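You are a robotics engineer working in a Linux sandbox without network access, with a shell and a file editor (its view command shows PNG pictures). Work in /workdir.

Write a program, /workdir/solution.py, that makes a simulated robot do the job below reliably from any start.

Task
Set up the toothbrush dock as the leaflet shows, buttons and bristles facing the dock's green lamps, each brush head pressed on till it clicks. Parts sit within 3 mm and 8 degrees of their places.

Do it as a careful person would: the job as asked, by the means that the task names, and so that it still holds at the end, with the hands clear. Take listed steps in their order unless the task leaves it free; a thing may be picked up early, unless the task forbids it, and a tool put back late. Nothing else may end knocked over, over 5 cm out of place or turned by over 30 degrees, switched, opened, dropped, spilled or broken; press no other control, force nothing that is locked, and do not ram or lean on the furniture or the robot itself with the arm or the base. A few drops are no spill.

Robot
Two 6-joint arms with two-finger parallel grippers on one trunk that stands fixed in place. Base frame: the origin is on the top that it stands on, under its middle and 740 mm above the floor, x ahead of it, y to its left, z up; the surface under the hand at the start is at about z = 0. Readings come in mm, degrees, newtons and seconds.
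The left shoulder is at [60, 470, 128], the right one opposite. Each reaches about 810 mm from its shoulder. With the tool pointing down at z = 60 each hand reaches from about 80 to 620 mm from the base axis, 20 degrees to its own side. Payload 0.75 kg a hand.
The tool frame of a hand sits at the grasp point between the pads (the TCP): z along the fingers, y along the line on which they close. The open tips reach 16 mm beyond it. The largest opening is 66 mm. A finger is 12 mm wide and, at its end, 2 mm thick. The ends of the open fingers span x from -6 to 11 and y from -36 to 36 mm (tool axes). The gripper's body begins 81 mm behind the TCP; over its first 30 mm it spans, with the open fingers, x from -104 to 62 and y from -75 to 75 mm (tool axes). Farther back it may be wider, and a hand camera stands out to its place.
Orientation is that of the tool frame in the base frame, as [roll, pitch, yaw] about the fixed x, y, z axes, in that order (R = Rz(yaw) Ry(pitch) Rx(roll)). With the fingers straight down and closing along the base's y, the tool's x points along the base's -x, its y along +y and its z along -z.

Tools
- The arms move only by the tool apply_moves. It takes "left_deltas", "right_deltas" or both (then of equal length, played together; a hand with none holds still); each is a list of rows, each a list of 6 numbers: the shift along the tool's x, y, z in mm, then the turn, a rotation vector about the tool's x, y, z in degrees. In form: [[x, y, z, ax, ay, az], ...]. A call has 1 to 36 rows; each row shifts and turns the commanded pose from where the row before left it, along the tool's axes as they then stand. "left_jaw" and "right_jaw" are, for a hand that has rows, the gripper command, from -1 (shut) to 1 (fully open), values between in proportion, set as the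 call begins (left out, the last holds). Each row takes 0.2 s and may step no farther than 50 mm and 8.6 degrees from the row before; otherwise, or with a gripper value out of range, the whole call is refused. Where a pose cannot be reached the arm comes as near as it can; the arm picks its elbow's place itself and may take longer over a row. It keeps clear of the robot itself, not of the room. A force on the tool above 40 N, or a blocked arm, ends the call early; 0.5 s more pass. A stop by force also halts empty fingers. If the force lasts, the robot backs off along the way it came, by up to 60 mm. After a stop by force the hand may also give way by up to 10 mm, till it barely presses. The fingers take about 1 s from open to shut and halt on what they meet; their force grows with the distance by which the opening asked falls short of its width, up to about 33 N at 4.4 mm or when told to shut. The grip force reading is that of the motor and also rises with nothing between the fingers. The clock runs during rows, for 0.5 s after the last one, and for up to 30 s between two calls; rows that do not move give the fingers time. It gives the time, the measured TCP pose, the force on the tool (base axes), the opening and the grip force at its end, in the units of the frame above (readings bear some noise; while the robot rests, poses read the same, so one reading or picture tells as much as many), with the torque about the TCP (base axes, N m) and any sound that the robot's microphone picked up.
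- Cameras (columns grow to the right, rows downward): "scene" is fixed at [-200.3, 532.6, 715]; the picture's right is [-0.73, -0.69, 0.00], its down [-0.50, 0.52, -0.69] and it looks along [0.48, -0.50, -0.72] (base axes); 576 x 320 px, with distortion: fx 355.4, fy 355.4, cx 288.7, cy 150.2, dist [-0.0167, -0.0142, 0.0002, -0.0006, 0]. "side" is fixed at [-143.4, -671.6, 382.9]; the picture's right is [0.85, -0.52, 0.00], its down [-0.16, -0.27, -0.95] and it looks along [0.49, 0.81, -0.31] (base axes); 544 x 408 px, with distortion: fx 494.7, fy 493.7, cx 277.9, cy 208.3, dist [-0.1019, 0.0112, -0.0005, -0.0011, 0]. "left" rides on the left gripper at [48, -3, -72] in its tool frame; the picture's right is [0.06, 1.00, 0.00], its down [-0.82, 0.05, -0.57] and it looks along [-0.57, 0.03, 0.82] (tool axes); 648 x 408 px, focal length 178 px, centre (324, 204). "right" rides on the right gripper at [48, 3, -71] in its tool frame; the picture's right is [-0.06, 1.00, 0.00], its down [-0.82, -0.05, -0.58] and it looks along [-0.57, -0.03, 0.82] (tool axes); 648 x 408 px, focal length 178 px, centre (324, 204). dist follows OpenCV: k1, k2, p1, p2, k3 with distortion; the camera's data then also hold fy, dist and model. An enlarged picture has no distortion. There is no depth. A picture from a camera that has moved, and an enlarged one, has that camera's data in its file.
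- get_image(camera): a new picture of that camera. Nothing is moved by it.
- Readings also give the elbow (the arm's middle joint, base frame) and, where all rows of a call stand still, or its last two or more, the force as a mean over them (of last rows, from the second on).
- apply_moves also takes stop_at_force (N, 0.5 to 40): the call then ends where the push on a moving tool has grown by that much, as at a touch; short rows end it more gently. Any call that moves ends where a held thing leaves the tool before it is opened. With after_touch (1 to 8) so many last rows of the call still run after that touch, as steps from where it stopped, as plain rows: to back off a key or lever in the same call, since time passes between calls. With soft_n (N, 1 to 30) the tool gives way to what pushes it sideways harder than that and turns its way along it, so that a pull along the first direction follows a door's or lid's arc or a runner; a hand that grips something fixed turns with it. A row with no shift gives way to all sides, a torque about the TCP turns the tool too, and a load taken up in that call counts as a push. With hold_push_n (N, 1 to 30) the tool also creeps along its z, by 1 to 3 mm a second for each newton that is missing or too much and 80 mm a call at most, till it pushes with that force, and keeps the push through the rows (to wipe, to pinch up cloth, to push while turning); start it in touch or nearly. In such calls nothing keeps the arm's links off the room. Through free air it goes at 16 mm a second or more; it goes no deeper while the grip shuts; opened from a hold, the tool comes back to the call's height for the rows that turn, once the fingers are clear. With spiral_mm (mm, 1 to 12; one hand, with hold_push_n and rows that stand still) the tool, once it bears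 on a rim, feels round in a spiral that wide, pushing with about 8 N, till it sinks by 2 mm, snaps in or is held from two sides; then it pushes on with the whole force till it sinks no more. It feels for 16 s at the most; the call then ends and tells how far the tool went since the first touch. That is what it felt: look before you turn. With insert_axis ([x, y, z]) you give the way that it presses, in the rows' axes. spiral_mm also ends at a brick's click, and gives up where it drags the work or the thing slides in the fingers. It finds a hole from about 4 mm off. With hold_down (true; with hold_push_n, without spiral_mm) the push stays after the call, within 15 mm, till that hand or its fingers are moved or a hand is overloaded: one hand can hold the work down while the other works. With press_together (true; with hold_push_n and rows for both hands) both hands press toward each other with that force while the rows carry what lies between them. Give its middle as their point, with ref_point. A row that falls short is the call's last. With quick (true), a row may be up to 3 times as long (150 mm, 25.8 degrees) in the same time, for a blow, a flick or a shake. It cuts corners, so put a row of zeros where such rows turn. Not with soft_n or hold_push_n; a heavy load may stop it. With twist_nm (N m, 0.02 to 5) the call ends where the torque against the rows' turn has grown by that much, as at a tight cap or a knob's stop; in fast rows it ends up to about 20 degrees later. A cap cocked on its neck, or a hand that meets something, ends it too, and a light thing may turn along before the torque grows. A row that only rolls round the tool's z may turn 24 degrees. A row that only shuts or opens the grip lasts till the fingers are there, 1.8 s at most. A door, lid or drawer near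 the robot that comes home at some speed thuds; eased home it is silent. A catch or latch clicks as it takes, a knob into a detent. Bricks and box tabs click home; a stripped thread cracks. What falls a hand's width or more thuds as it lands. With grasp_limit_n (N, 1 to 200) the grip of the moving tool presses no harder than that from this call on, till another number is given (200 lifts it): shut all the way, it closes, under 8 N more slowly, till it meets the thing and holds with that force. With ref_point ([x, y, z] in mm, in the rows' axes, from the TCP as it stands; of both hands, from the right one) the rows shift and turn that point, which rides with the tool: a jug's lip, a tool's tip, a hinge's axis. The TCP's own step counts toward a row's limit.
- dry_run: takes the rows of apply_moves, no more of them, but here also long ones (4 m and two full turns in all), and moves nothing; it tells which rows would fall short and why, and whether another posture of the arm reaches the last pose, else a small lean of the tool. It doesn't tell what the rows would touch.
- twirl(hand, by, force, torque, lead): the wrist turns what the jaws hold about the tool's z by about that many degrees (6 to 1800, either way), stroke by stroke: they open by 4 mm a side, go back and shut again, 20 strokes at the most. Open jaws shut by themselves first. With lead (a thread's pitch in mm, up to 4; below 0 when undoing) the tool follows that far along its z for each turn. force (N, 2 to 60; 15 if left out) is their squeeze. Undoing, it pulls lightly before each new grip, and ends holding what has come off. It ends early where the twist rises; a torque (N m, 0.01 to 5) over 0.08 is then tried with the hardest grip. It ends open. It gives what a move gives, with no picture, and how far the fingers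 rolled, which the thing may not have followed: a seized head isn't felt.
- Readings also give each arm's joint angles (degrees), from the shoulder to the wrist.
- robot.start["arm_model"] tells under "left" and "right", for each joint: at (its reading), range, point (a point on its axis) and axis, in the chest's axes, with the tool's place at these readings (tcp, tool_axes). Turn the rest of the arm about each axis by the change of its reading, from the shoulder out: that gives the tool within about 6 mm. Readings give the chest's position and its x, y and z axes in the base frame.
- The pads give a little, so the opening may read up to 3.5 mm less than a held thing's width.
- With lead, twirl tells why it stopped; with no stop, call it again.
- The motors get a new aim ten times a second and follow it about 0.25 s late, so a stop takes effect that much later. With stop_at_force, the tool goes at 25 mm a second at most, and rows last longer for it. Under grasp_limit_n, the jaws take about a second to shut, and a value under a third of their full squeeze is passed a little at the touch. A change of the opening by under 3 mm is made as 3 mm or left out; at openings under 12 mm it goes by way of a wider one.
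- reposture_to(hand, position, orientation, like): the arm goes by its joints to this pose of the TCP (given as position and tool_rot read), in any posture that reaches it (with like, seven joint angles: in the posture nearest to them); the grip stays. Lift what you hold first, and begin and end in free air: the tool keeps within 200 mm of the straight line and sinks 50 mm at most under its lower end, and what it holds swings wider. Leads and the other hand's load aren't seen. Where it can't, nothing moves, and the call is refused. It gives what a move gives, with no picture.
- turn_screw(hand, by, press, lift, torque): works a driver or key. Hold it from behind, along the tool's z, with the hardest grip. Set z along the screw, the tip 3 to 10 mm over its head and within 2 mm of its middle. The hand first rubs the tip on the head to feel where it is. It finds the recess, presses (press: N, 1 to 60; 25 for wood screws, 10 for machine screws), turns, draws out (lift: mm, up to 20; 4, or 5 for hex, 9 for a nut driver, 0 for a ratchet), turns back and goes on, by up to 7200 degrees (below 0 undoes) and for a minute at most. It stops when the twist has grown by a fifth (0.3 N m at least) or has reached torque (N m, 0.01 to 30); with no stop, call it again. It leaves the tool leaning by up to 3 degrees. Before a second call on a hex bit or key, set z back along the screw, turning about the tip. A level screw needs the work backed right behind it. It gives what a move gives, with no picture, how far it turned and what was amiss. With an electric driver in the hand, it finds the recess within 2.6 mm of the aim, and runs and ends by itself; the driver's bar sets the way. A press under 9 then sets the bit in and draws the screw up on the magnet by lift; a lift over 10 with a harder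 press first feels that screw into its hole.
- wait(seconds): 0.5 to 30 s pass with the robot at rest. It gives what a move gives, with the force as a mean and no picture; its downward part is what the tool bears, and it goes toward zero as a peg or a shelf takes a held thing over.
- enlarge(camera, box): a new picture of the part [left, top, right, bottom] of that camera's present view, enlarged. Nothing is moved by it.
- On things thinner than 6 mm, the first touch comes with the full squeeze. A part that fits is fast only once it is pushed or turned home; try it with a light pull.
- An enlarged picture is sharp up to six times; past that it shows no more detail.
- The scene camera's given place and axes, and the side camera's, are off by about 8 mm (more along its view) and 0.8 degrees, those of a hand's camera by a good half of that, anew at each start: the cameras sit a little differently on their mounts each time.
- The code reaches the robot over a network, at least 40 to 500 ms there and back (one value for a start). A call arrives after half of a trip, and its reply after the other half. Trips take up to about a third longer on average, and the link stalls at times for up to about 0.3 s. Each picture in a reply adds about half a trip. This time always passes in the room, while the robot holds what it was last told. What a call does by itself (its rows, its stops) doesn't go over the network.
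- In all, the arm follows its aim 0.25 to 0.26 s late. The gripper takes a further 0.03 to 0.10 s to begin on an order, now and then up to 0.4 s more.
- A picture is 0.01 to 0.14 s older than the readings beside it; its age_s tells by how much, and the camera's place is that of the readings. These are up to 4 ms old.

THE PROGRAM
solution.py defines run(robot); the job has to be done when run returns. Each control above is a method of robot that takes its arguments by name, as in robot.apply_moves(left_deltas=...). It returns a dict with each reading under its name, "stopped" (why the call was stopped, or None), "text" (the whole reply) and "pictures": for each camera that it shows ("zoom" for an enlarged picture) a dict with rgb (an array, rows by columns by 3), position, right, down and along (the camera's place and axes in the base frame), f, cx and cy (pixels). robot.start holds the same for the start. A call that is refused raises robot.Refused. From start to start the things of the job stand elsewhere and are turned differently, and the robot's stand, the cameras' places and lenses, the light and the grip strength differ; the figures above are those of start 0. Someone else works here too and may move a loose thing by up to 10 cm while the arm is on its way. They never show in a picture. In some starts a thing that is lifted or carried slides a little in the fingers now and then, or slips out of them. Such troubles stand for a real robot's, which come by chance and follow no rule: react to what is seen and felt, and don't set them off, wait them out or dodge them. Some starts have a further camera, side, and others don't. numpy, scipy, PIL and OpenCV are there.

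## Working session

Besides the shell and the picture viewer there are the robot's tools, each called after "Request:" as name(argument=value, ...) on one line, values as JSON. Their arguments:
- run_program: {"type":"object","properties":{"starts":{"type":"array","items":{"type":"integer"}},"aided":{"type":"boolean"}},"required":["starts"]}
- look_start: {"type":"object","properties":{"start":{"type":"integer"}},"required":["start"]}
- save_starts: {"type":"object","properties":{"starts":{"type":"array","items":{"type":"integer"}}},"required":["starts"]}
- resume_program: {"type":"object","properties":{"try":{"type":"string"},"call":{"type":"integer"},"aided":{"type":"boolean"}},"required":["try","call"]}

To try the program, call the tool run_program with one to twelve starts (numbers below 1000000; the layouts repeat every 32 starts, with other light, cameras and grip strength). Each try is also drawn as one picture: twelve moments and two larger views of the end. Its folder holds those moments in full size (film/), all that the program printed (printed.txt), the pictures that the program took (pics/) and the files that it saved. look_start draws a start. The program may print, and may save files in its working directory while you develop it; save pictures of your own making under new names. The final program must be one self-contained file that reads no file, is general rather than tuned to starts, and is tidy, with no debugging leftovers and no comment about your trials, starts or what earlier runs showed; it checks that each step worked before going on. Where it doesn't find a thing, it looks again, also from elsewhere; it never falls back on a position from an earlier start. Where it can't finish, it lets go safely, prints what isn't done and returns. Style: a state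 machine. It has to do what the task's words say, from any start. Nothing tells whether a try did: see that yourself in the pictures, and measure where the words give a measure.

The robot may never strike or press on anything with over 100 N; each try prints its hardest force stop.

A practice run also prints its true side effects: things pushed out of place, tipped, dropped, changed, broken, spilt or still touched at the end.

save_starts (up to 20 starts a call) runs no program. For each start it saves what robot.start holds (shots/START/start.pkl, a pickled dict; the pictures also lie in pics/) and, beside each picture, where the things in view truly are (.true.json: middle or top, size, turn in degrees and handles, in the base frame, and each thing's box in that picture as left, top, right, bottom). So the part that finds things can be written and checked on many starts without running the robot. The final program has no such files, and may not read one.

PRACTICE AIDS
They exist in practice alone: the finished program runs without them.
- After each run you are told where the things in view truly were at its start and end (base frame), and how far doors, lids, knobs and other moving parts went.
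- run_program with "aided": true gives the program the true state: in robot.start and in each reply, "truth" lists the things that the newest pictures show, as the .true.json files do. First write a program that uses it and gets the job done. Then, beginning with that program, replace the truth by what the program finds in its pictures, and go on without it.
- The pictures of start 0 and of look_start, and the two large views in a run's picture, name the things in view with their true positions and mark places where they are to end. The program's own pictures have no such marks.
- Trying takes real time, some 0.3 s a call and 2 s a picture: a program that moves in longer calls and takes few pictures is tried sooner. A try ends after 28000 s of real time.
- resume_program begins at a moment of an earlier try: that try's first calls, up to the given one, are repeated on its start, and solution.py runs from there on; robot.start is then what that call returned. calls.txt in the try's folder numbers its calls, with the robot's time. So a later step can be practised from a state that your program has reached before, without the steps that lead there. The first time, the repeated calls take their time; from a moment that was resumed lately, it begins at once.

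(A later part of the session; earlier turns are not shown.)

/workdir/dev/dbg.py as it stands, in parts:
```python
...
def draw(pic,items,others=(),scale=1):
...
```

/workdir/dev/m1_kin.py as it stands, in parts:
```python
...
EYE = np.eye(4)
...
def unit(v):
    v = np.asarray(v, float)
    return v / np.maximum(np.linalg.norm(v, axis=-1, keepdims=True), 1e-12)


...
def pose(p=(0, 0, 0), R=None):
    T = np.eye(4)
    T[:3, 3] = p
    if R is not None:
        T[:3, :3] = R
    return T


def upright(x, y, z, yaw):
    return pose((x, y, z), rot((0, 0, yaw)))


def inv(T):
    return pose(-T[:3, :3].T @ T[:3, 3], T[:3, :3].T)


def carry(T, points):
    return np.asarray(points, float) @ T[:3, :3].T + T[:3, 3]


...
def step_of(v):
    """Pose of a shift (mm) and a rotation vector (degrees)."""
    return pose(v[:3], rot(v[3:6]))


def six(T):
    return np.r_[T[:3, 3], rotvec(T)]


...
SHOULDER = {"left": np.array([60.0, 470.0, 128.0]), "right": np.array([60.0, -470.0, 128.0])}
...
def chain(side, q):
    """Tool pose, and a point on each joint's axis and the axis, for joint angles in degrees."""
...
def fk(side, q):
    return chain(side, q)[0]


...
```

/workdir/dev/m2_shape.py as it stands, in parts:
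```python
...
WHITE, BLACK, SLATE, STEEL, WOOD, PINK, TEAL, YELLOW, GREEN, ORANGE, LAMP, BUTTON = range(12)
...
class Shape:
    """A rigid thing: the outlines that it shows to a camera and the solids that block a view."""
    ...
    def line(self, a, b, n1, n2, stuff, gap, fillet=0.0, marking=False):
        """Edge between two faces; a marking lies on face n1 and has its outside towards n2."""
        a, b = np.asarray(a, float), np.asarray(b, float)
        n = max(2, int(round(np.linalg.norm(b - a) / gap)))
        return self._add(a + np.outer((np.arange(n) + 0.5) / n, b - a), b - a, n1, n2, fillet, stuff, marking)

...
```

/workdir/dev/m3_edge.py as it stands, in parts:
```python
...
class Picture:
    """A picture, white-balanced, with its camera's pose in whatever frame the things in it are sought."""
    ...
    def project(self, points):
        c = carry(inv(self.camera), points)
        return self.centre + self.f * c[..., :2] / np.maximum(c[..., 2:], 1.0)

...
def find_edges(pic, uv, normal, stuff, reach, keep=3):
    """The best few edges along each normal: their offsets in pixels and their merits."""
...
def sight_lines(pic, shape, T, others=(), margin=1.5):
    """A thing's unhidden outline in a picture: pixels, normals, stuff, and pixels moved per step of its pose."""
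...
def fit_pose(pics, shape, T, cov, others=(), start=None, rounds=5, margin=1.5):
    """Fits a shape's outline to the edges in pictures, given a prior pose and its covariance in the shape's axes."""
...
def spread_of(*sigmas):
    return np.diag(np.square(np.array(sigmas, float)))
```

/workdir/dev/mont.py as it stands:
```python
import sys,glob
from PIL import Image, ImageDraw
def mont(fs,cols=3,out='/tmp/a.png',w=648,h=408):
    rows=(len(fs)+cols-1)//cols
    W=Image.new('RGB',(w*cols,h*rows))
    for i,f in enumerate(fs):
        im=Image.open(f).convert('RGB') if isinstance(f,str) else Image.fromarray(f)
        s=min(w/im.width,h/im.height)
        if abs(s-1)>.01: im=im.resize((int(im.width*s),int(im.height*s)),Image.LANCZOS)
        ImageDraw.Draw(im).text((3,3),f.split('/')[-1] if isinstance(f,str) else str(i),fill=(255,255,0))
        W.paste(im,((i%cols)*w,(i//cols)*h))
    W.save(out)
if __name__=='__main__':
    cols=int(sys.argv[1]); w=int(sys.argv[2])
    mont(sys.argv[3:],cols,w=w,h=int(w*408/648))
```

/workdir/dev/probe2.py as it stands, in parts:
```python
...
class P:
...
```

```bash
cd /workdir/dev; cat > t5.py <<'E'
import pickle,time
from dbg import *
data=pickle.load(open('/tmp/kin.pkl','rb'))
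def grav(h,q):
    T,pts,ax=chain(h,q)
    ms=[(0.8,(pts[1]+pts[2])/2,2),(0.7,(pts[2]+pts[3])/2+0,3),(0.9,carry(T,(5,0,-115)),6)]
    tau=np.zeros(6)
    for m,c,n in ms: tau[:n]+=(np.cross(c-pts[:n],[0,0,-9.81*m])*ax[:n]).sum(1)/1000
    return tau
def model(h,d,x,mode):
    q=d['q']; dq=x[:6].copy()
    if 'g' in mode: dq[1:5]+=x[12:16]*grav(h,q)[1:5]
    if 'b' in mode: dq+=x[16:22]*np.clip((d['cmd']-q)/.2,-1,1)
    if 's' in mode: dq+=x[22:28]*np.radians(q)
    if 'h' in mode: dq+=x[28:34]*np.sin(np.radians(q))+x[34:40]*np.cos(np.radians(q))
    T=fk(h,q+dq)@step_of(x[6:12])
    if 'B' in mode: T=pose(SHOULDER[h])@step_of(x[40:46])@pose(-SHOULDER[h])@T
    return T
sig=np.r_[[3]*6,[4]*3,[1]*3,[2]*4,[.5]*6,[1]*6,[1]*12,[3]*3,[1]*3,.3,.3,.3]
for k,ds in data.items():
  for mode in('','g','gb','gs','gh','gB','gbsB'):
    def res(x,raw=False):
        D=ds[0]['D']@upright(x[46],x[47],0,x[48]); r=[]
        for d in ds:
            e=six(inv(model(k[1],d,x,mode))@D@inv(d['Z']))
            e2=six(inv(d['Z'])@inv(model(k[1],d,x,mode))@D)
            r.append(e if raw else e2/np.array([.5,.5,.7,.15,.15,.1]))
        return np.array(r) if raw else np.r_[np.ravel(r),x/sig]
    x=least_squares(res,np.zeros(49),max_nfev=8).x
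    print(k,mode,'tool rms',res(x,True).std(0),'dock',(res(x)[:-49].reshape(-1,6)*[.5,.5,.7,.15,.15,.1]).std(0))
    if mode in('g','gbsB'): print('     off',x[:6],'mount',x[6:12],'g',x[12:16],*(('b',x[16:22],'s',x[22:28],'B',x[40:46]) if mode!='g' else ()))
E
time python3 t5.py
```

```text
(19, 'left')  tool rms [1.61 1.04 0.9  0.15 0.21 0.11] dock [0.53 0.49 1.   0.17 0.11 0.09]
(19, 'left') g tool rms [1.49 1.16 0.9  0.18 0.22 0.09] dock [0.39 0.37 1.02 0.18 0.17 0.07]
     off [-0.16 -0.71  1.38 -0.64 -1.76  0.13] mount [ 3.02 -0.73 -0.63  0.13  0.05  0.01] g [ 0.03 -0.13  0.34  0.56]
(19, 'left') gb tool rms [1.5  1.06 0.87 0.16 0.22 0.09] dock [0.39 0.33 0.94 0.18 0.17 0.07]
(19, 'left') gs tool rms [1.44 1.18 0.87 0.18 0.22 0.08] dock [0.36 0.36 1.02 0.17 0.17 0.07]
(19, 'left') gh tool rms [1.42 1.14 0.89 0.17 0.21 0.08] dock [0.35 0.32 1.03 0.17 0.16 0.07]
(19, 'left') gB tool rms [0.82 0.61 0.55 0.1  0.13 0.05] dock [0.15 0.24 0.35 0.16 0.06 0.05]
(19, 'left') gbsB tool rms [0.79 0.65 0.55 0.1  0.13 0.04] dock [0.17 0.25 0.34 0.15 0.06 0.03]
     off [ 0.28  0.11  0.79 -0.79 -1.32  0.03] mount [ 2.31 -0.57 -3.73  0.14  0.12  0.  ] g [ 0.01 -0.11 -0.24 -0.28] b [ 0.01 -0.    0.   -0.01  0.01  0.  ] s [ 0.13 -0.05  0.06 -0.09 -0.13 -0.01] B [-3.72  1.03 -4.88 -0.24 -0.66  0.03]
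(19, 'right')  tool rms [0.88 0.63 0.48 0.11 0.09 0.02] dock [0.28 0.51 0.38 0.1  0.06 0.04]
(19, 'right') g tool rms [0.86 0.62 0.49 0.1  0.1  0.03] dock [0.27 0.44 0.31 0.1  0.06 0.04]
     off [-1.65  0.07 -0.7   2.93  2.78 -1.1 ] mount [-5.34 -5.84  2.52  0.25  0.3  -0.12] g [ 0.01  0.09  0.22 -0.25]
(19, 'right') gb tool rms [0.84 0.62 0.49 0.1  0.1  0.03] dock [0.26 0.4  0.29 0.1  0.06 0.04]
(19, 'right') gs tool rms [0.84 0.62 0.46 0.1  0.1  0.03] dock [0.28 0.41 0.27 0.1  0.06 0.04]
(19, 'right') gh tool rms [0.83 0.61 0.47 0.09 0.1  0.03] dock [0.26 0.4  0.24 0.1  0.06 0.03]
(19, 'right') gB tool rms [0.56 0.5  0.48 0.09 0.06 0.02] dock [0.25 0.44 0.32 0.09 0.06 0.04]
(19, 'right') gbsB tool rms [0.49 0.54 0.42 0.09 0.06 0.03] dock [0.24 0.35 0.26 0.09 0.06 0.04]
     off [-1.13 -0.05 -0.26  2.88  2.99 -1.09] mount [-5.38 -5.83  1.31  0.26  0.29 -0.12] g [ 0.07 -0.01 -0.37 -0.39] b [ 0.03 -0.01 -0.02  0.03 -0.    0.  ] s [ 0.07 -0.4  -0.09 -0.32 -0.09  0.  ] B [ 3.79 -1.41 -1.98  0.17 -0.04 -0.13]
(6, 'left')  tool rms [1.43 1.17 0.57 0.18 0.16 0.13] dock [0.49 0.78 0.47 0.13 0.1  0.08]
(6, 'left') g tool rms [1.34 1.14 0.49 0.17 0.17 0.08] dock [0.36 0.66 0.37 0.14 0.08 0.07]
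     off [-0.72 -0.56  0.59  0.95 -1.3  -2.16] mount [ 7.4   3.6  -2.47  0.04  0.36 -0.24] g [-0.   -0.01  0.56  0.31]
(6, 'left') gb tool rms [1.32 1.09 0.54 0.16 0.16 0.08] dock [0.36 0.64 0.4  0.13 0.08 0.08]
(6, 'left') gs tool rms [1.24 1.02 0.47 0.15 0.16 0.08] dock [0.3  0.63 0.4  0.14 0.08 0.07]
(6, 'left') gh tool rms [1.23 1.02 0.45 0.15 0.16 0.08] dock [0.29 0.63 0.37 0.14 0.08 0.07]
(6, 'left') gB tool rms [0.61 0.59 0.51 0.09 0.09 0.04] dock [0.18 0.32 0.32 0.12 0.04 0.05]
(6, 'left') gbsB tool rms [0.59 0.58 0.5  0.08 0.09 0.03] dock [0.18 0.32 0.34 0.11 0.04 0.04]
     off [-0.28 -0.38  0.34  1.14 -1.18 -1.95] mount [ 7.09  3.5  -5.66 -0.01  0.39 -0.22] g [-0.03 -0.02  0.25  0.08] b [ 0.   -0.02 -0.01 -0.    0.   -0.01] s [ 0.08  0.22  0.01  0.1   0.04 -0.01] B [-2.8  -1.27 -4.8  -0.22  0.34 -0.03]
(6, 'right')  tool rms [1.16 0.63 0.46 0.14 0.2  0.07] dock [0.46 0.49 0.45 0.22 0.12 0.06]
(6, 'right') g tool rms [1.17 0.73 0.46 0.13 0.2  0.04] dock [0.34 0.48 0.44 0.22 0.1  0.05]
     off [ 1.3  -0.24  0.85 -1.38 -1.96 -0.33] mount [-5.68  3.49  5.54 -0.21  0.03 -0.04] g [ 0.03 -0.18  0.51  0.28]
(6, 'right') gb tool rms [1.15 0.73 0.45 0.13 0.21 0.04] dock [0.35 0.46 0.42 0.22 0.11 0.05]
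(6, 'right') gs tool rms [1.18 0.71 0.53 0.13 0.2  0.06] dock [0.2  0.38 0.37 0.21 0.09 0.07]
(6, 'right') gh tool rms [1.18 0.71 0.53 0.13 0.2  0.06] dock [0.2  0.38 0.37 0.21 0.1  0.07]
(6, 'right') gB tool rms [1.02 0.74 0.52 0.14 0.18 0.04] dock [0.22 0.34 0.41 0.21 0.09 0.06]
(6, 'right') gbsB tool rms [0.98 0.8  0.58 0.14 0.18 0.03] dock [0.18 0.25 0.36 0.21 0.09 0.05]
     off [ 0.75  0.08  0.3  -1.32 -1.21 -0.35] mount [-5.94  3.43  4.02 -0.22 -0.   -0.04] g [-0.02 -0.07 -0.25 -0.42] b [ 0.02 -0.   -0.   -0.    0.02 -0.01] s [ 0.04 -0.12 -0.23 -0.14 -0.31 -0.01] B [-4.26 -0.66 -2.32 -0.24  0.07  0.08]
real	1m27.092s
user	1m44.163s
sys	0m0.020s
```

```bash
cd /workdir/dev; cat > t6.py <<'E'
import pickle,time
from dbg import *
import m3_edge
NOM={'left':step_of([47.4,-2.8,-72.4,-28.08,-26.45,83.63]),'right':step_of([47.4,2.9,-70.8,-26.86,-28.54,90.22])}
def finger(s,w,xa=6,xb=-6,t=1.2,sx=.35,sy=.55,bx=0.,by=.05,g=0.):
    S=Shape(); A=np.array([xa,s*(w/2+g),16]);B=np.array([xb,s*(w/2+g),16]);A2=A+[0,s*t,0]
    up=np.array([sx,s*sy,-1]); back=np.array([bx,s*by,-1])
    S.line(A2+up*1,A2+up*22,(1,0,-.3),(0,s,1),BLACK,.7,marking=True)
    S.line(A+[-.7,0,0],B+[.7,0,0],(0,-s*.3,-1),(0,-s,1),BLACK,.4,marking=True)
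    S.line(B+back*1,B+back*40,(1,0,0),(-.3,-s,0),BLACK,1.2,marking=True)
    return S
def both(w,**p):
    S=finger(1,w,**p); S.edges=np.vstack([S.edges,finger(-1,w,**p).edges]); return S
cams=[]
for st in(19,6):
    R=pickle.load(open(f'../runs/007_start{st}/rec.pkl','rb'))
    for h in('left','right'):
        ps=[]
        for e in R['rec']:
            if e['tag']=='finger' and e['cam']==h and e['box'] is not None and e['r'][h+'_gripper_width']>5:
                p=Picture(e['pic']); p.camera=NOM[h]; p.w=e['r'][h+'_gripper_width']; ps.append(p)
        cams.append(dict(h=h,pics=ps,x=np.zeros(6)))
names=['xa','t','sx','sy','bx','by','g']; p=dict(xa=6,t=1.2,sx=.35,sy=.55,bx=0.,by=.05,g=0.)
for c in cams:
    f=fit_pose(c['pics'][:1],both(66,**p),EYE,spread_of(4,4,4,.3,.3,.3)); c['x']=six(f.T); print(c['x'],f.share,[q.w for q in c['pics']])
for reach in(25,15,8,4,3):
    E=[]
    for i,c in enumerate(cams):
        for pic in c['pics']:
            S=both(pic.w,**p); T=step_of(c['x']); uv,n,st,J=sight_lines(pic,S,T)
            off,m=find_edges(pic,uv,n,st,reach); ok=m[:,0]>.3
            allp=pic.project(carry(T,S.edges[:,:3])); idx=np.linalg.norm(uv[:,None]-allp[None],axis=2).argmin(1)
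            E.append((i,pic,idx[ok],(uv+n*off[:,:1])[ok],n[ok],len(S.edges)))
    def res(x):
        pp=dict(zip(names,x[:len(names)])); r=[]
        for i,pic,idx,e,n,N in E:
            S=both(pic.w,**pp); P=S.edges[np.minimum((idx*len(S.edges)/N).round().astype(int),len(S.edges)-1)]; T=step_of(x[len(names)+6*i:][:6])
            a=pic.project(carry(T,P[:,:3])); t=unit(pic.project(carry(T,P[:,:3]+.1*P[:,3:6]))-a); r.append((e-a)[:,0]*t[:,1]-(e-a)[:,1]*t[:,0])
        X=x[len(names):].reshape(-1,6)
        return np.r_[np.concatenate(r),(X/[4,4,4,.1,.1,.1]).ravel()*.5]
    s=least_squares(res,np.r_[[p[n] for n in names],np.ravel([c['x'] for c in cams])],loss='cauchy',f_scale=reach/4,max_nfev=10)
    p=dict(zip(names,s.x)); 
    for i,c in enumerate(cams): c['x']=s.x[len(names)+6*i:][:6]
    print(reach,np.median(abs(s.fun)).round(2),len(s.fun),{k:round(float(v),3) for k,v in p.items()})
for c in cams: print(c['h'],c['x'])
X={'left':[],'right':[]}
for i in range(32):
    s=pickle.load(open(f'../shots/{i}/start.pkl','rb'))
    for h in X:
        q=Picture(s['pictures'][h]); q.camera=NOM[h]; f=fit_pose([q],both(66,**p),EYE,spread_of(4,4,4,.5,.5,.5))
        if f.share>.7: X[h].append(six(f.T))
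for h in X: print(h,len(X[h]),np.mean(X[h],0),np.std(X[h],0))
mont([draw(q,[(both(q.w,**p),step_of(c['x']))]) for c in cams[:1] for q in c['pics']],2)
E
time python3 t6.py
```

```text
[-2.62  0.84  2.88  0.09  0.4  -0.11] 0.31746031746031744 [66.1, 33.0]
[ 5.82  6.2  -1.38  0.34  0.27 -0.41] 0.3712574850299401 [66.1, 33.0]
[-7.29 -3.73  5.22 -0.2   0.49  0.41] 0.3351063829787234 [66.0, 33.0]
[ 5.89 -3.55 -4.33 -0.14  0.14  0.35] 0.34523809523809523 [66.0, 33.0]
25 0.55 1465 {'xa': 3.561, 't': 3.09, 'sx': 0.222, 'sy': 0.412, 'bx': -0.39, 'by': 0.12, 'g': 0.12}
15 0.13 1334 {'xa': 3.306, 't': 3.607, 'sx': 0.233, 'sy': 0.364, 'bx': -0.361, 'by': 0.102, 'g': -0.083}
8 0.11 1345 {'xa': 3.946, 't': 1.926, 'sx': 0.204, 'sy': 0.44, 'bx': -0.36, 'by': 0.102, 'g': -0.081}
4 0.1 1372 {'xa': 4.016, 't': 1.741, 'sx': 0.201, 'sy': 0.449, 'bx': -0.359, 'by': 0.101, 'g': -0.079}
3 0.1 1388 {'xa': 4.014, 't': 1.751, 'sx': 0.201, 'sy': 0.448, 'bx': -0.359, 'by': 0.101, 'g': -0.08}
left [ 1.72  0.79  2.82  0.04  0.08 -0.18]
right [ 9.56  5.81 -1.4  -0.41 -0.03 -0.6 ]
left [-2.9  -3.55  5.    0.11 -0.11  0.58]
right [ 9.64 -3.41 -4.48  0.07  0.25  0.05]
left 32 [ 4.37 -0.14 -1.05  0.11  0.    0.11] [4.19 2.85 5.18 0.24 0.26 0.3 ]
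right 31 [ 4.95  1.02 -0.12 -0.18  0.03 -0.07] [4.66 2.82 4.44 0.23 0.22 0.25]
real	0m3.893s
user	0m5.:00s
sys	0m0.160s
```

```bash
cd /workdir; ls; ls dev; wc -l dev/*.py; ls runs
```

```text
dev
pics
runs
shots
solution.py
start0
dbg.py
e1.py
e2.py
e3.py
layouts.py
m1_kin.py
m2_shape.py
m3_edge.py
mont.py
probe2.py
probe_lib.py
t1.py
t2.py
t3.py
t4.py
t5.py
t6.py
   41 dev/dbg.py
   22 dev/e1.py
   59 dev/e2.py
   27 dev/e3.py
   20 dev/layouts.py
  128 dev/m1_kin.py
  132 dev/m2_shape.py
  169 dev/m3_edge.py
   15 dev/mont.py
   51 dev/probe2.py
   50 dev/probe_lib.py
   17 dev/t1.py
    8 dev/t2.py
   27 dev/t3.py
   19 dev/t4.py
   31 dev/t5.py
   53 dev/t6.py
  869 total
003_start0
004_start19
004_start25
004_start27
004_start30
004_start4
004_start40
004_start57
004_start8
005_start0
006_start0
007_start15
007_start19
007_start6
```

```bash
cd /workdir/dev; cat m1_kin.py m2_shape.py
```

```text
import numpy as np
import cv2
from scipy.optimize import least_squares
from scipy.spatial.transform import Rotation

# ---------------------------------------------------------------- poses

EYE = np.eye(4)
UP = np.array([0.0, 0.0, 1.0])


def unit(v):
    v = np.asarray(v, float)
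    return v / np.maximum(np.linalg.norm(v, axis=-1, keepdims=True), 1e-12)


def wrap(angle):
    return (angle + 180.0) % 360.0 - 180.0


def rot(vec):
    """Rotation matrix of a rotation vector in degrees."""
    return cv2.Rodrigues(np.radians(np.asarray(vec, float)))[0]


def rotvec(R):
    return Rotation.from_matrix(R[:3, :3]).as_rotvec(degrees=True)


def pose(p=(0, 0, 0), R=None):
    T = np.eye(4)
    T[:3, 3] = p
    if R is not None:
        T[:3, :3] = R
    return T


def upright(x, y, z, yaw):
    return pose((x, y, z), rot((0, 0, yaw)))


def inv(T):
    return pose(-T[:3, :3].T @ T[:3, 3], T[:3, :3].T)


def carry(T, points):
    return np.asarray(points, float) @ T[:3, :3].T + T[:3, 3]


def shifted(T, d):
    return pose(T[:3, 3] + d, T[:3, :3])


def step_of(v):
    """Pose of a shift (mm) and a rotation vector (degrees)."""
    return pose(v[:3], rot(v[3:6]))


def six(T):
    return np.r_[T[:3, 3], rotvec(T)]


def yaw_of(T):
    return np.degrees(np.arctan2(T[1, 0] - T[0, 1], T[0, 0] + T[1, 1]))


def lean_of(T):
    return np.degrees(np.arccos(np.clip(T[2, 2], -1, 1)))


def tool_down(heading, tilt=0.0):
    """Fingers down, camera side towards `heading`; a positive tilt swings the fingers to the camera side."""
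    return rot((0, 0, heading)) @ rot((180, 0, 0)) @ rot((0, tilt, 0))


# ---------------------------------------------------------------- arm kinematics

SHOULDER = {"left": np.array([60.0, 470.0, 128.0]), "right": np.array([60.0, -470.0, 128.0])}
JOINT_SIGN = {"left": np.array([-1, 1, 1, -1, 1, -1]), "right": np.ones(6)}
UPPER_ARM, ELBOW_OFFSET, FOREARM, HAND = 300.0, 59.55, 300.0, 199.7
Q_LOW = np.array([-150.0, -80.0, 8.0, -120.0, 14.0, -170.0])
Q_HIGH = np.array([150.0, 67.0, 165.0, 120.0, 122.0, 170.0])


def chain(side, q):
    """Tool pose, and a point on each joint's axis and the axis, for joint angles in degrees."""
    R, p = np.eye(3), SHOULDER[side]
    points, axes = [], []
    links = ((0, 0, 0), (ELBOW_OFFSET, 0, UPPER_ARM), (0, 0, FOREARM), (0, 0, 0), (0, 0, 0), (0, 0, HAND))
    for angle, k, link in zip(np.radians(q), (2, 1, 1, 2, 1, 2), links):
        c, s = np.cos(angle), np.sin(angle)
        points.append(p)
        axes.append(R[:, k])
        R = R @ (np.array([[c, -s, 0], [s, c, 0], [0, 0, 1]]) if k == 2 else np.array([[c, 0, s], [0, 1, 0], [-s, 0, c]]))
        p = p + R @ link
    return pose(p, R), np.array(points), np.array(axes)


def fk(side, q):
    return chain(side, q)[0]


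def jacobian(side, q, point=None):
    """Shift (mm) and turn (degrees) of a point on the tool, in base axes, per degree of each joint."""
    T, points, axes = chain(side, q)
    point = T[:3, 3] if point is None else point
    return np.vstack([np.radians(np.cross(axes, point - points)).T, axes.T])


def ik(side, T):
    """Joint angles with the elbow up and the wrist bent down; None beyond the arm's length."""
    w = T[:3, 3] - HAND * T[:3, 2] - SHOULDER[side]
    upper, span = np.hypot(UPPER_ARM, ELBOW_OFFSET), np.linalg.norm(w)
    if not 60 < span < upper + FOREARM - 0.01:
        return None
    slope = np.arctan2(np.hypot(w[0], w[1]), w[2])
    first = slope - np.arccos((upper ** 2 + span ** 2 - FOREARM ** 2) / (2 * upper * span))
    second = slope + np.arccos((FOREARM ** 2 + span ** 2 - upper ** 2) / (2 * FOREARM * span))
    turn, lift = np.arctan2(w[1], w[0]), first - np.arctan2(ELBOW_OFFSET, UPPER_ARM)
    M = (rot((0, 0, np.degrees(turn))) @ rot((0, np.degrees(second), 0))).T @ T[:3, :3]
    return np.degrees([turn, lift, second - lift, np.arctan2(M[1, 2], M[0, 2]),
                       np.arccos(np.clip(M[2, 2], -1, 1)), np.arctan2(M[2, 1], -M[2, 0])])


def joint_room(q):
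    """Degrees left to the nearest working limit of a joint."""
    return -1.0 if q is None else float(min((q - Q_LOW).min(), (Q_HIGH - q).min()))

from m1_kin import *  # BUILD-DROP
from scipy.spatial import ConvexHull  # BUILD-TOP
# ---------------------------------------------------------------- shapes

WHITE, BLACK, SLATE, STEEL, WOOD, PINK, TEAL, YELLOW, GREEN, ORANGE, LAMP, BUTTON = range(12)


def box_corners(size, centre):
    signs = np.array([[a, b, c] for a in (-1, 1) for b in (-1, 1) for c in (-1, 1)])
    return signs * np.asarray(size, float) / 2 + centre


class Shape:
    """A rigid thing: the outlines that it shows to a camera and the solids that block a view."""

    def __init__(self):
        self.edges = np.zeros((0, 15))   # point, tangent, two face normals, fillet radius, stuff, marking
        self.skin = np.zeros((0, 11))    # round surfaces: centre, axis, radius, slope, stuff, spare
        self.hulls, self.cones, self.corners = [], [], np.zeros((0, 3))

    def _add(self, p, t, n1, n2, fillet, stuff, marking):
        cols = [np.broadcast_to(np.asarray(v, float), p.shape) for v in (p, unit(t), unit(n1), unit(n2))]
        self.edges = np.vstack([self.edges, np.hstack(cols + [np.tile([fillet, stuff, marking], (len(p), 1))])])
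        return self

    def line(self, a, b, n1, n2, stuff, gap, fillet=0.0, marking=False):
        """Edge between two faces; a marking lies on face n1 and has its outside towards n2."""
        a, b = np.asarray(a, float), np.asarray(b, float)
        n = max(2, int(round(np.linalg.norm(b - a) / gap)))
        return self._add(a + np.outer((np.arange(n) + 0.5) / n, b - a), b - a, n1, n2, fillet, stuff, marking)

    def circle(self, radius, z, n1, n2, stuff, count, fillet=0.0, marking=False, frame=EYE):
        """Round edge about the frame's z; its face normals are given as (radial, axial)."""
        a = (np.arange(count) + 0.5) * 2 * np.pi / count
        R = frame[:3, :3]
        out, axis = np.column_stack([np.cos(a), np.sin(a), 0 * a]) @ R.T, R[:, 2]
        return self._add(frame[:3, 3] + radius * out + z * axis, np.cross(axis, out),
                         n1[0] * out + n1[1] * axis, n2[0] * out + n2[1] * axis, fillet, stuff, marking)

    def patch(self, size, frame, stuff, gap):
        """Rectangular marking in the frame's x-y plane."""
        pts = carry(frame, [[a * size[0] / 2, b * size[1] / 2, 0] for a, b in ((-1, -1), (1, -1), (1, 1), (-1, 1))])
        for a, b in zip(pts, np.roll(pts, -1, 0)):
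            self.line(a, b, frame[:3, 2], np.cross(b - a, frame[:3, 2]), stuff, gap, marking=True)
        return self

    def solid(self, points):
        planes = np.unique(ConvexHull(points).equations.round(5), axis=0)
        self.hulls.append(planes)
        self.corners = np.vstack([self.corners, points])
        return self

    def box(self, size, centre, stuff, gap, fillet=0.0, solid=True):
        half, axes = np.asarray(size, float) / 2 - fillet, np.eye(3)
        for k in range(3):
            i, j = (k + 1) % 3, (k + 2) % 3
            for si in (-1, 1):
                for sj in (-1, 1):
                    mid = centre + si * half[i] * axes[i] + sj * half[j] * axes[j]
                    self.line(mid - half[k] * axes[k], mid + half[k] * axes[k], si * axes[i], sj * axes[j], stuff, gap, fillet)
        if solid:
            self.solid(box_corners(np.asarray(size) - 0.6 * fillet, centre))
        return self

    def turned(self, profile, stuff, gap, count=24, frame=EYE, solid=True):
        """Body of revolution about the frame's z; the profile runs upwards as (radius, z)."""
        profile = np.asarray(profile, float)
        normals = [(0, -1)] + [tuple(unit([z1 - z0, r0 - r1])) for (r0, z0), (r1, z1) in zip(profile, profile[1:])] + [(0, 1)]
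        for (r, z), n1, n2 in zip(profile, normals, normals[1:]):
            self.circle(r, z, n1, n2, stuff, count, frame=frame)
            self.corners = np.vstack([self.corners, carry(frame, box_corners((2 * r, 2 * r, 0), (0, 0, z))[::2])])
        for (r0, z0), (r1, z1) in zip(profile, profile[1:]):
            n = int(round((z1 - z0) / gap))
            for k in (np.arange(n) + 0.5) / max(n, 1):
                centre = carry(frame, (0, 0, z0 + k * (z1 - z0)))
                self.skin = np.vstack([self.skin, np.r_[centre, frame[:3, 2], r0 + k * (r1 - r0), (r1 - r0) / (z1 - z0), stuff, 0, 0]])
            if solid:
                self.cones.append((inv(frame), r0, z0, r1, z1))
        return self

    def outline(self, eye):
        """Points of the visible outline, the outward normals of their sight planes, and the stuff inside."""
        p, t, n1, n2 = (self.edges[:, k:k + 3] for k in (0, 3, 6, 9))
        fillet, stuff, marking = self.edges[:, 12:].T
        v = eye - p
        v = v - t * (v * t).sum(1, keepdims=True)
        dist, v = np.linalg.norm(v, axis=1), unit(v)
        m = np.cross(t, v)
        m *= np.where((m * np.where(marking[:, None] > 0, n2, n1 + n2)).sum(1) < 0, -1, 1)[:, None]
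        sine = np.clip(fillet / np.maximum(dist, 1e-6), 0, 1)
        m = m * np.sqrt(1 - sine ** 2)[:, None] + v * sine[:, None]
        f1, f2 = (v * n1).sum(1) - sine, (v * n2).sum(1) - sine
        seen = np.where(marking > 0, f1 > 0.08, f1 * f2 < 0)
        points, normals, stuffs = [(p + fillet[:, None] * m)[seen]], [m[seen]], [stuff[seen]]
        if len(self.skin):
            c, axis, r, slope = self.skin[:, :3], self.skin[:, 3:6], self.skin[:, 6], self.skin[:, 7]
            along = ((eye - c) * axis).sum(1)
            aside = eye - c - axis * along[:, None]
            cosine = (r + slope * along) / np.maximum(np.linalg.norm(aside, axis=1), 1e-6)
            seen, cosine = np.abs(cosine) < 0.95, np.clip(cosine, -1, 1)[:, None]
            for sign in (-1, 1):
                out = unit(aside) * cosine + sign * np.cross(axis, unit(aside)) * np.sqrt(1 - cosine ** 2)
                points.append((c + r[:, None] * out)[seen])
                normals.append(unit(out - slope[:, None] * axis)[seen])
                stuffs.append(self.skin[seen, 8])
        points, normals, stuffs = np.vstack(points), np.vstack(normals), np.concatenate(stuffs).astype(int)
        free = ~self.blocks(eye, points + 0.35 * normals + 1.5 * unit(eye - points), -0.1)
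        return points[free], normals[free], stuffs[free]

    def blocks(self, eye, points, margin):
        """Which lines of sight from the eye to these points pass through the thing, grown by a margin."""
        hit = np.zeros(len(points), bool)
        for planes in self.hulls:
            start, rate = planes[:, :3] @ eye + planes[:, 3] - margin, (points - eye) @ planes[:, :3].T
            cut = -start / np.where(np.abs(rate) < 1e-9, 1e-9, rate)
            hit |= np.where(rate < -1e-9, cut, 0).max(1, initial=0) < np.where(rate >= -1e-9, cut, 1).min(1, initial=1)
        for back, r0, z0, r1, z1 in self.cones:
            e = carry(back, eye)
            d = carry(back, points) - e
            dz = np.where(np.abs(d[:, 2]) < 1e-9, 1e-9, d[:, 2])
            grow = max(margin, 0)
            ta, tb = (z0 - grow - e[2]) / dz, (z1 + grow - e[2]) / dz
            lo, hi = np.maximum(np.minimum(ta, tb), 0), np.minimum(np.maximum(ta, tb), 1)
            k = (r1 - r0) / (z1 - z0 + 2 * grow)
            ra, rb = r0 + margin + k * (e[2] - z0 + grow), k * dz
            A, B = d[:, 0] ** 2 + d[:, 1] ** 2 - rb ** 2, d[:, :2] @ e[:2] - ra * rb
            nearest = np.clip(-B / np.where(np.abs(A) < 1e-9, 1e-9, A), lo, hi)
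            depth = np.min([A * t * t + 2 * B * t for t in (lo, hi, nearest)], 0) + e[0] ** 2 + e[1] ** 2 - ra ** 2
            hit |= (lo < hi) & (depth < 0)
        return hit
```

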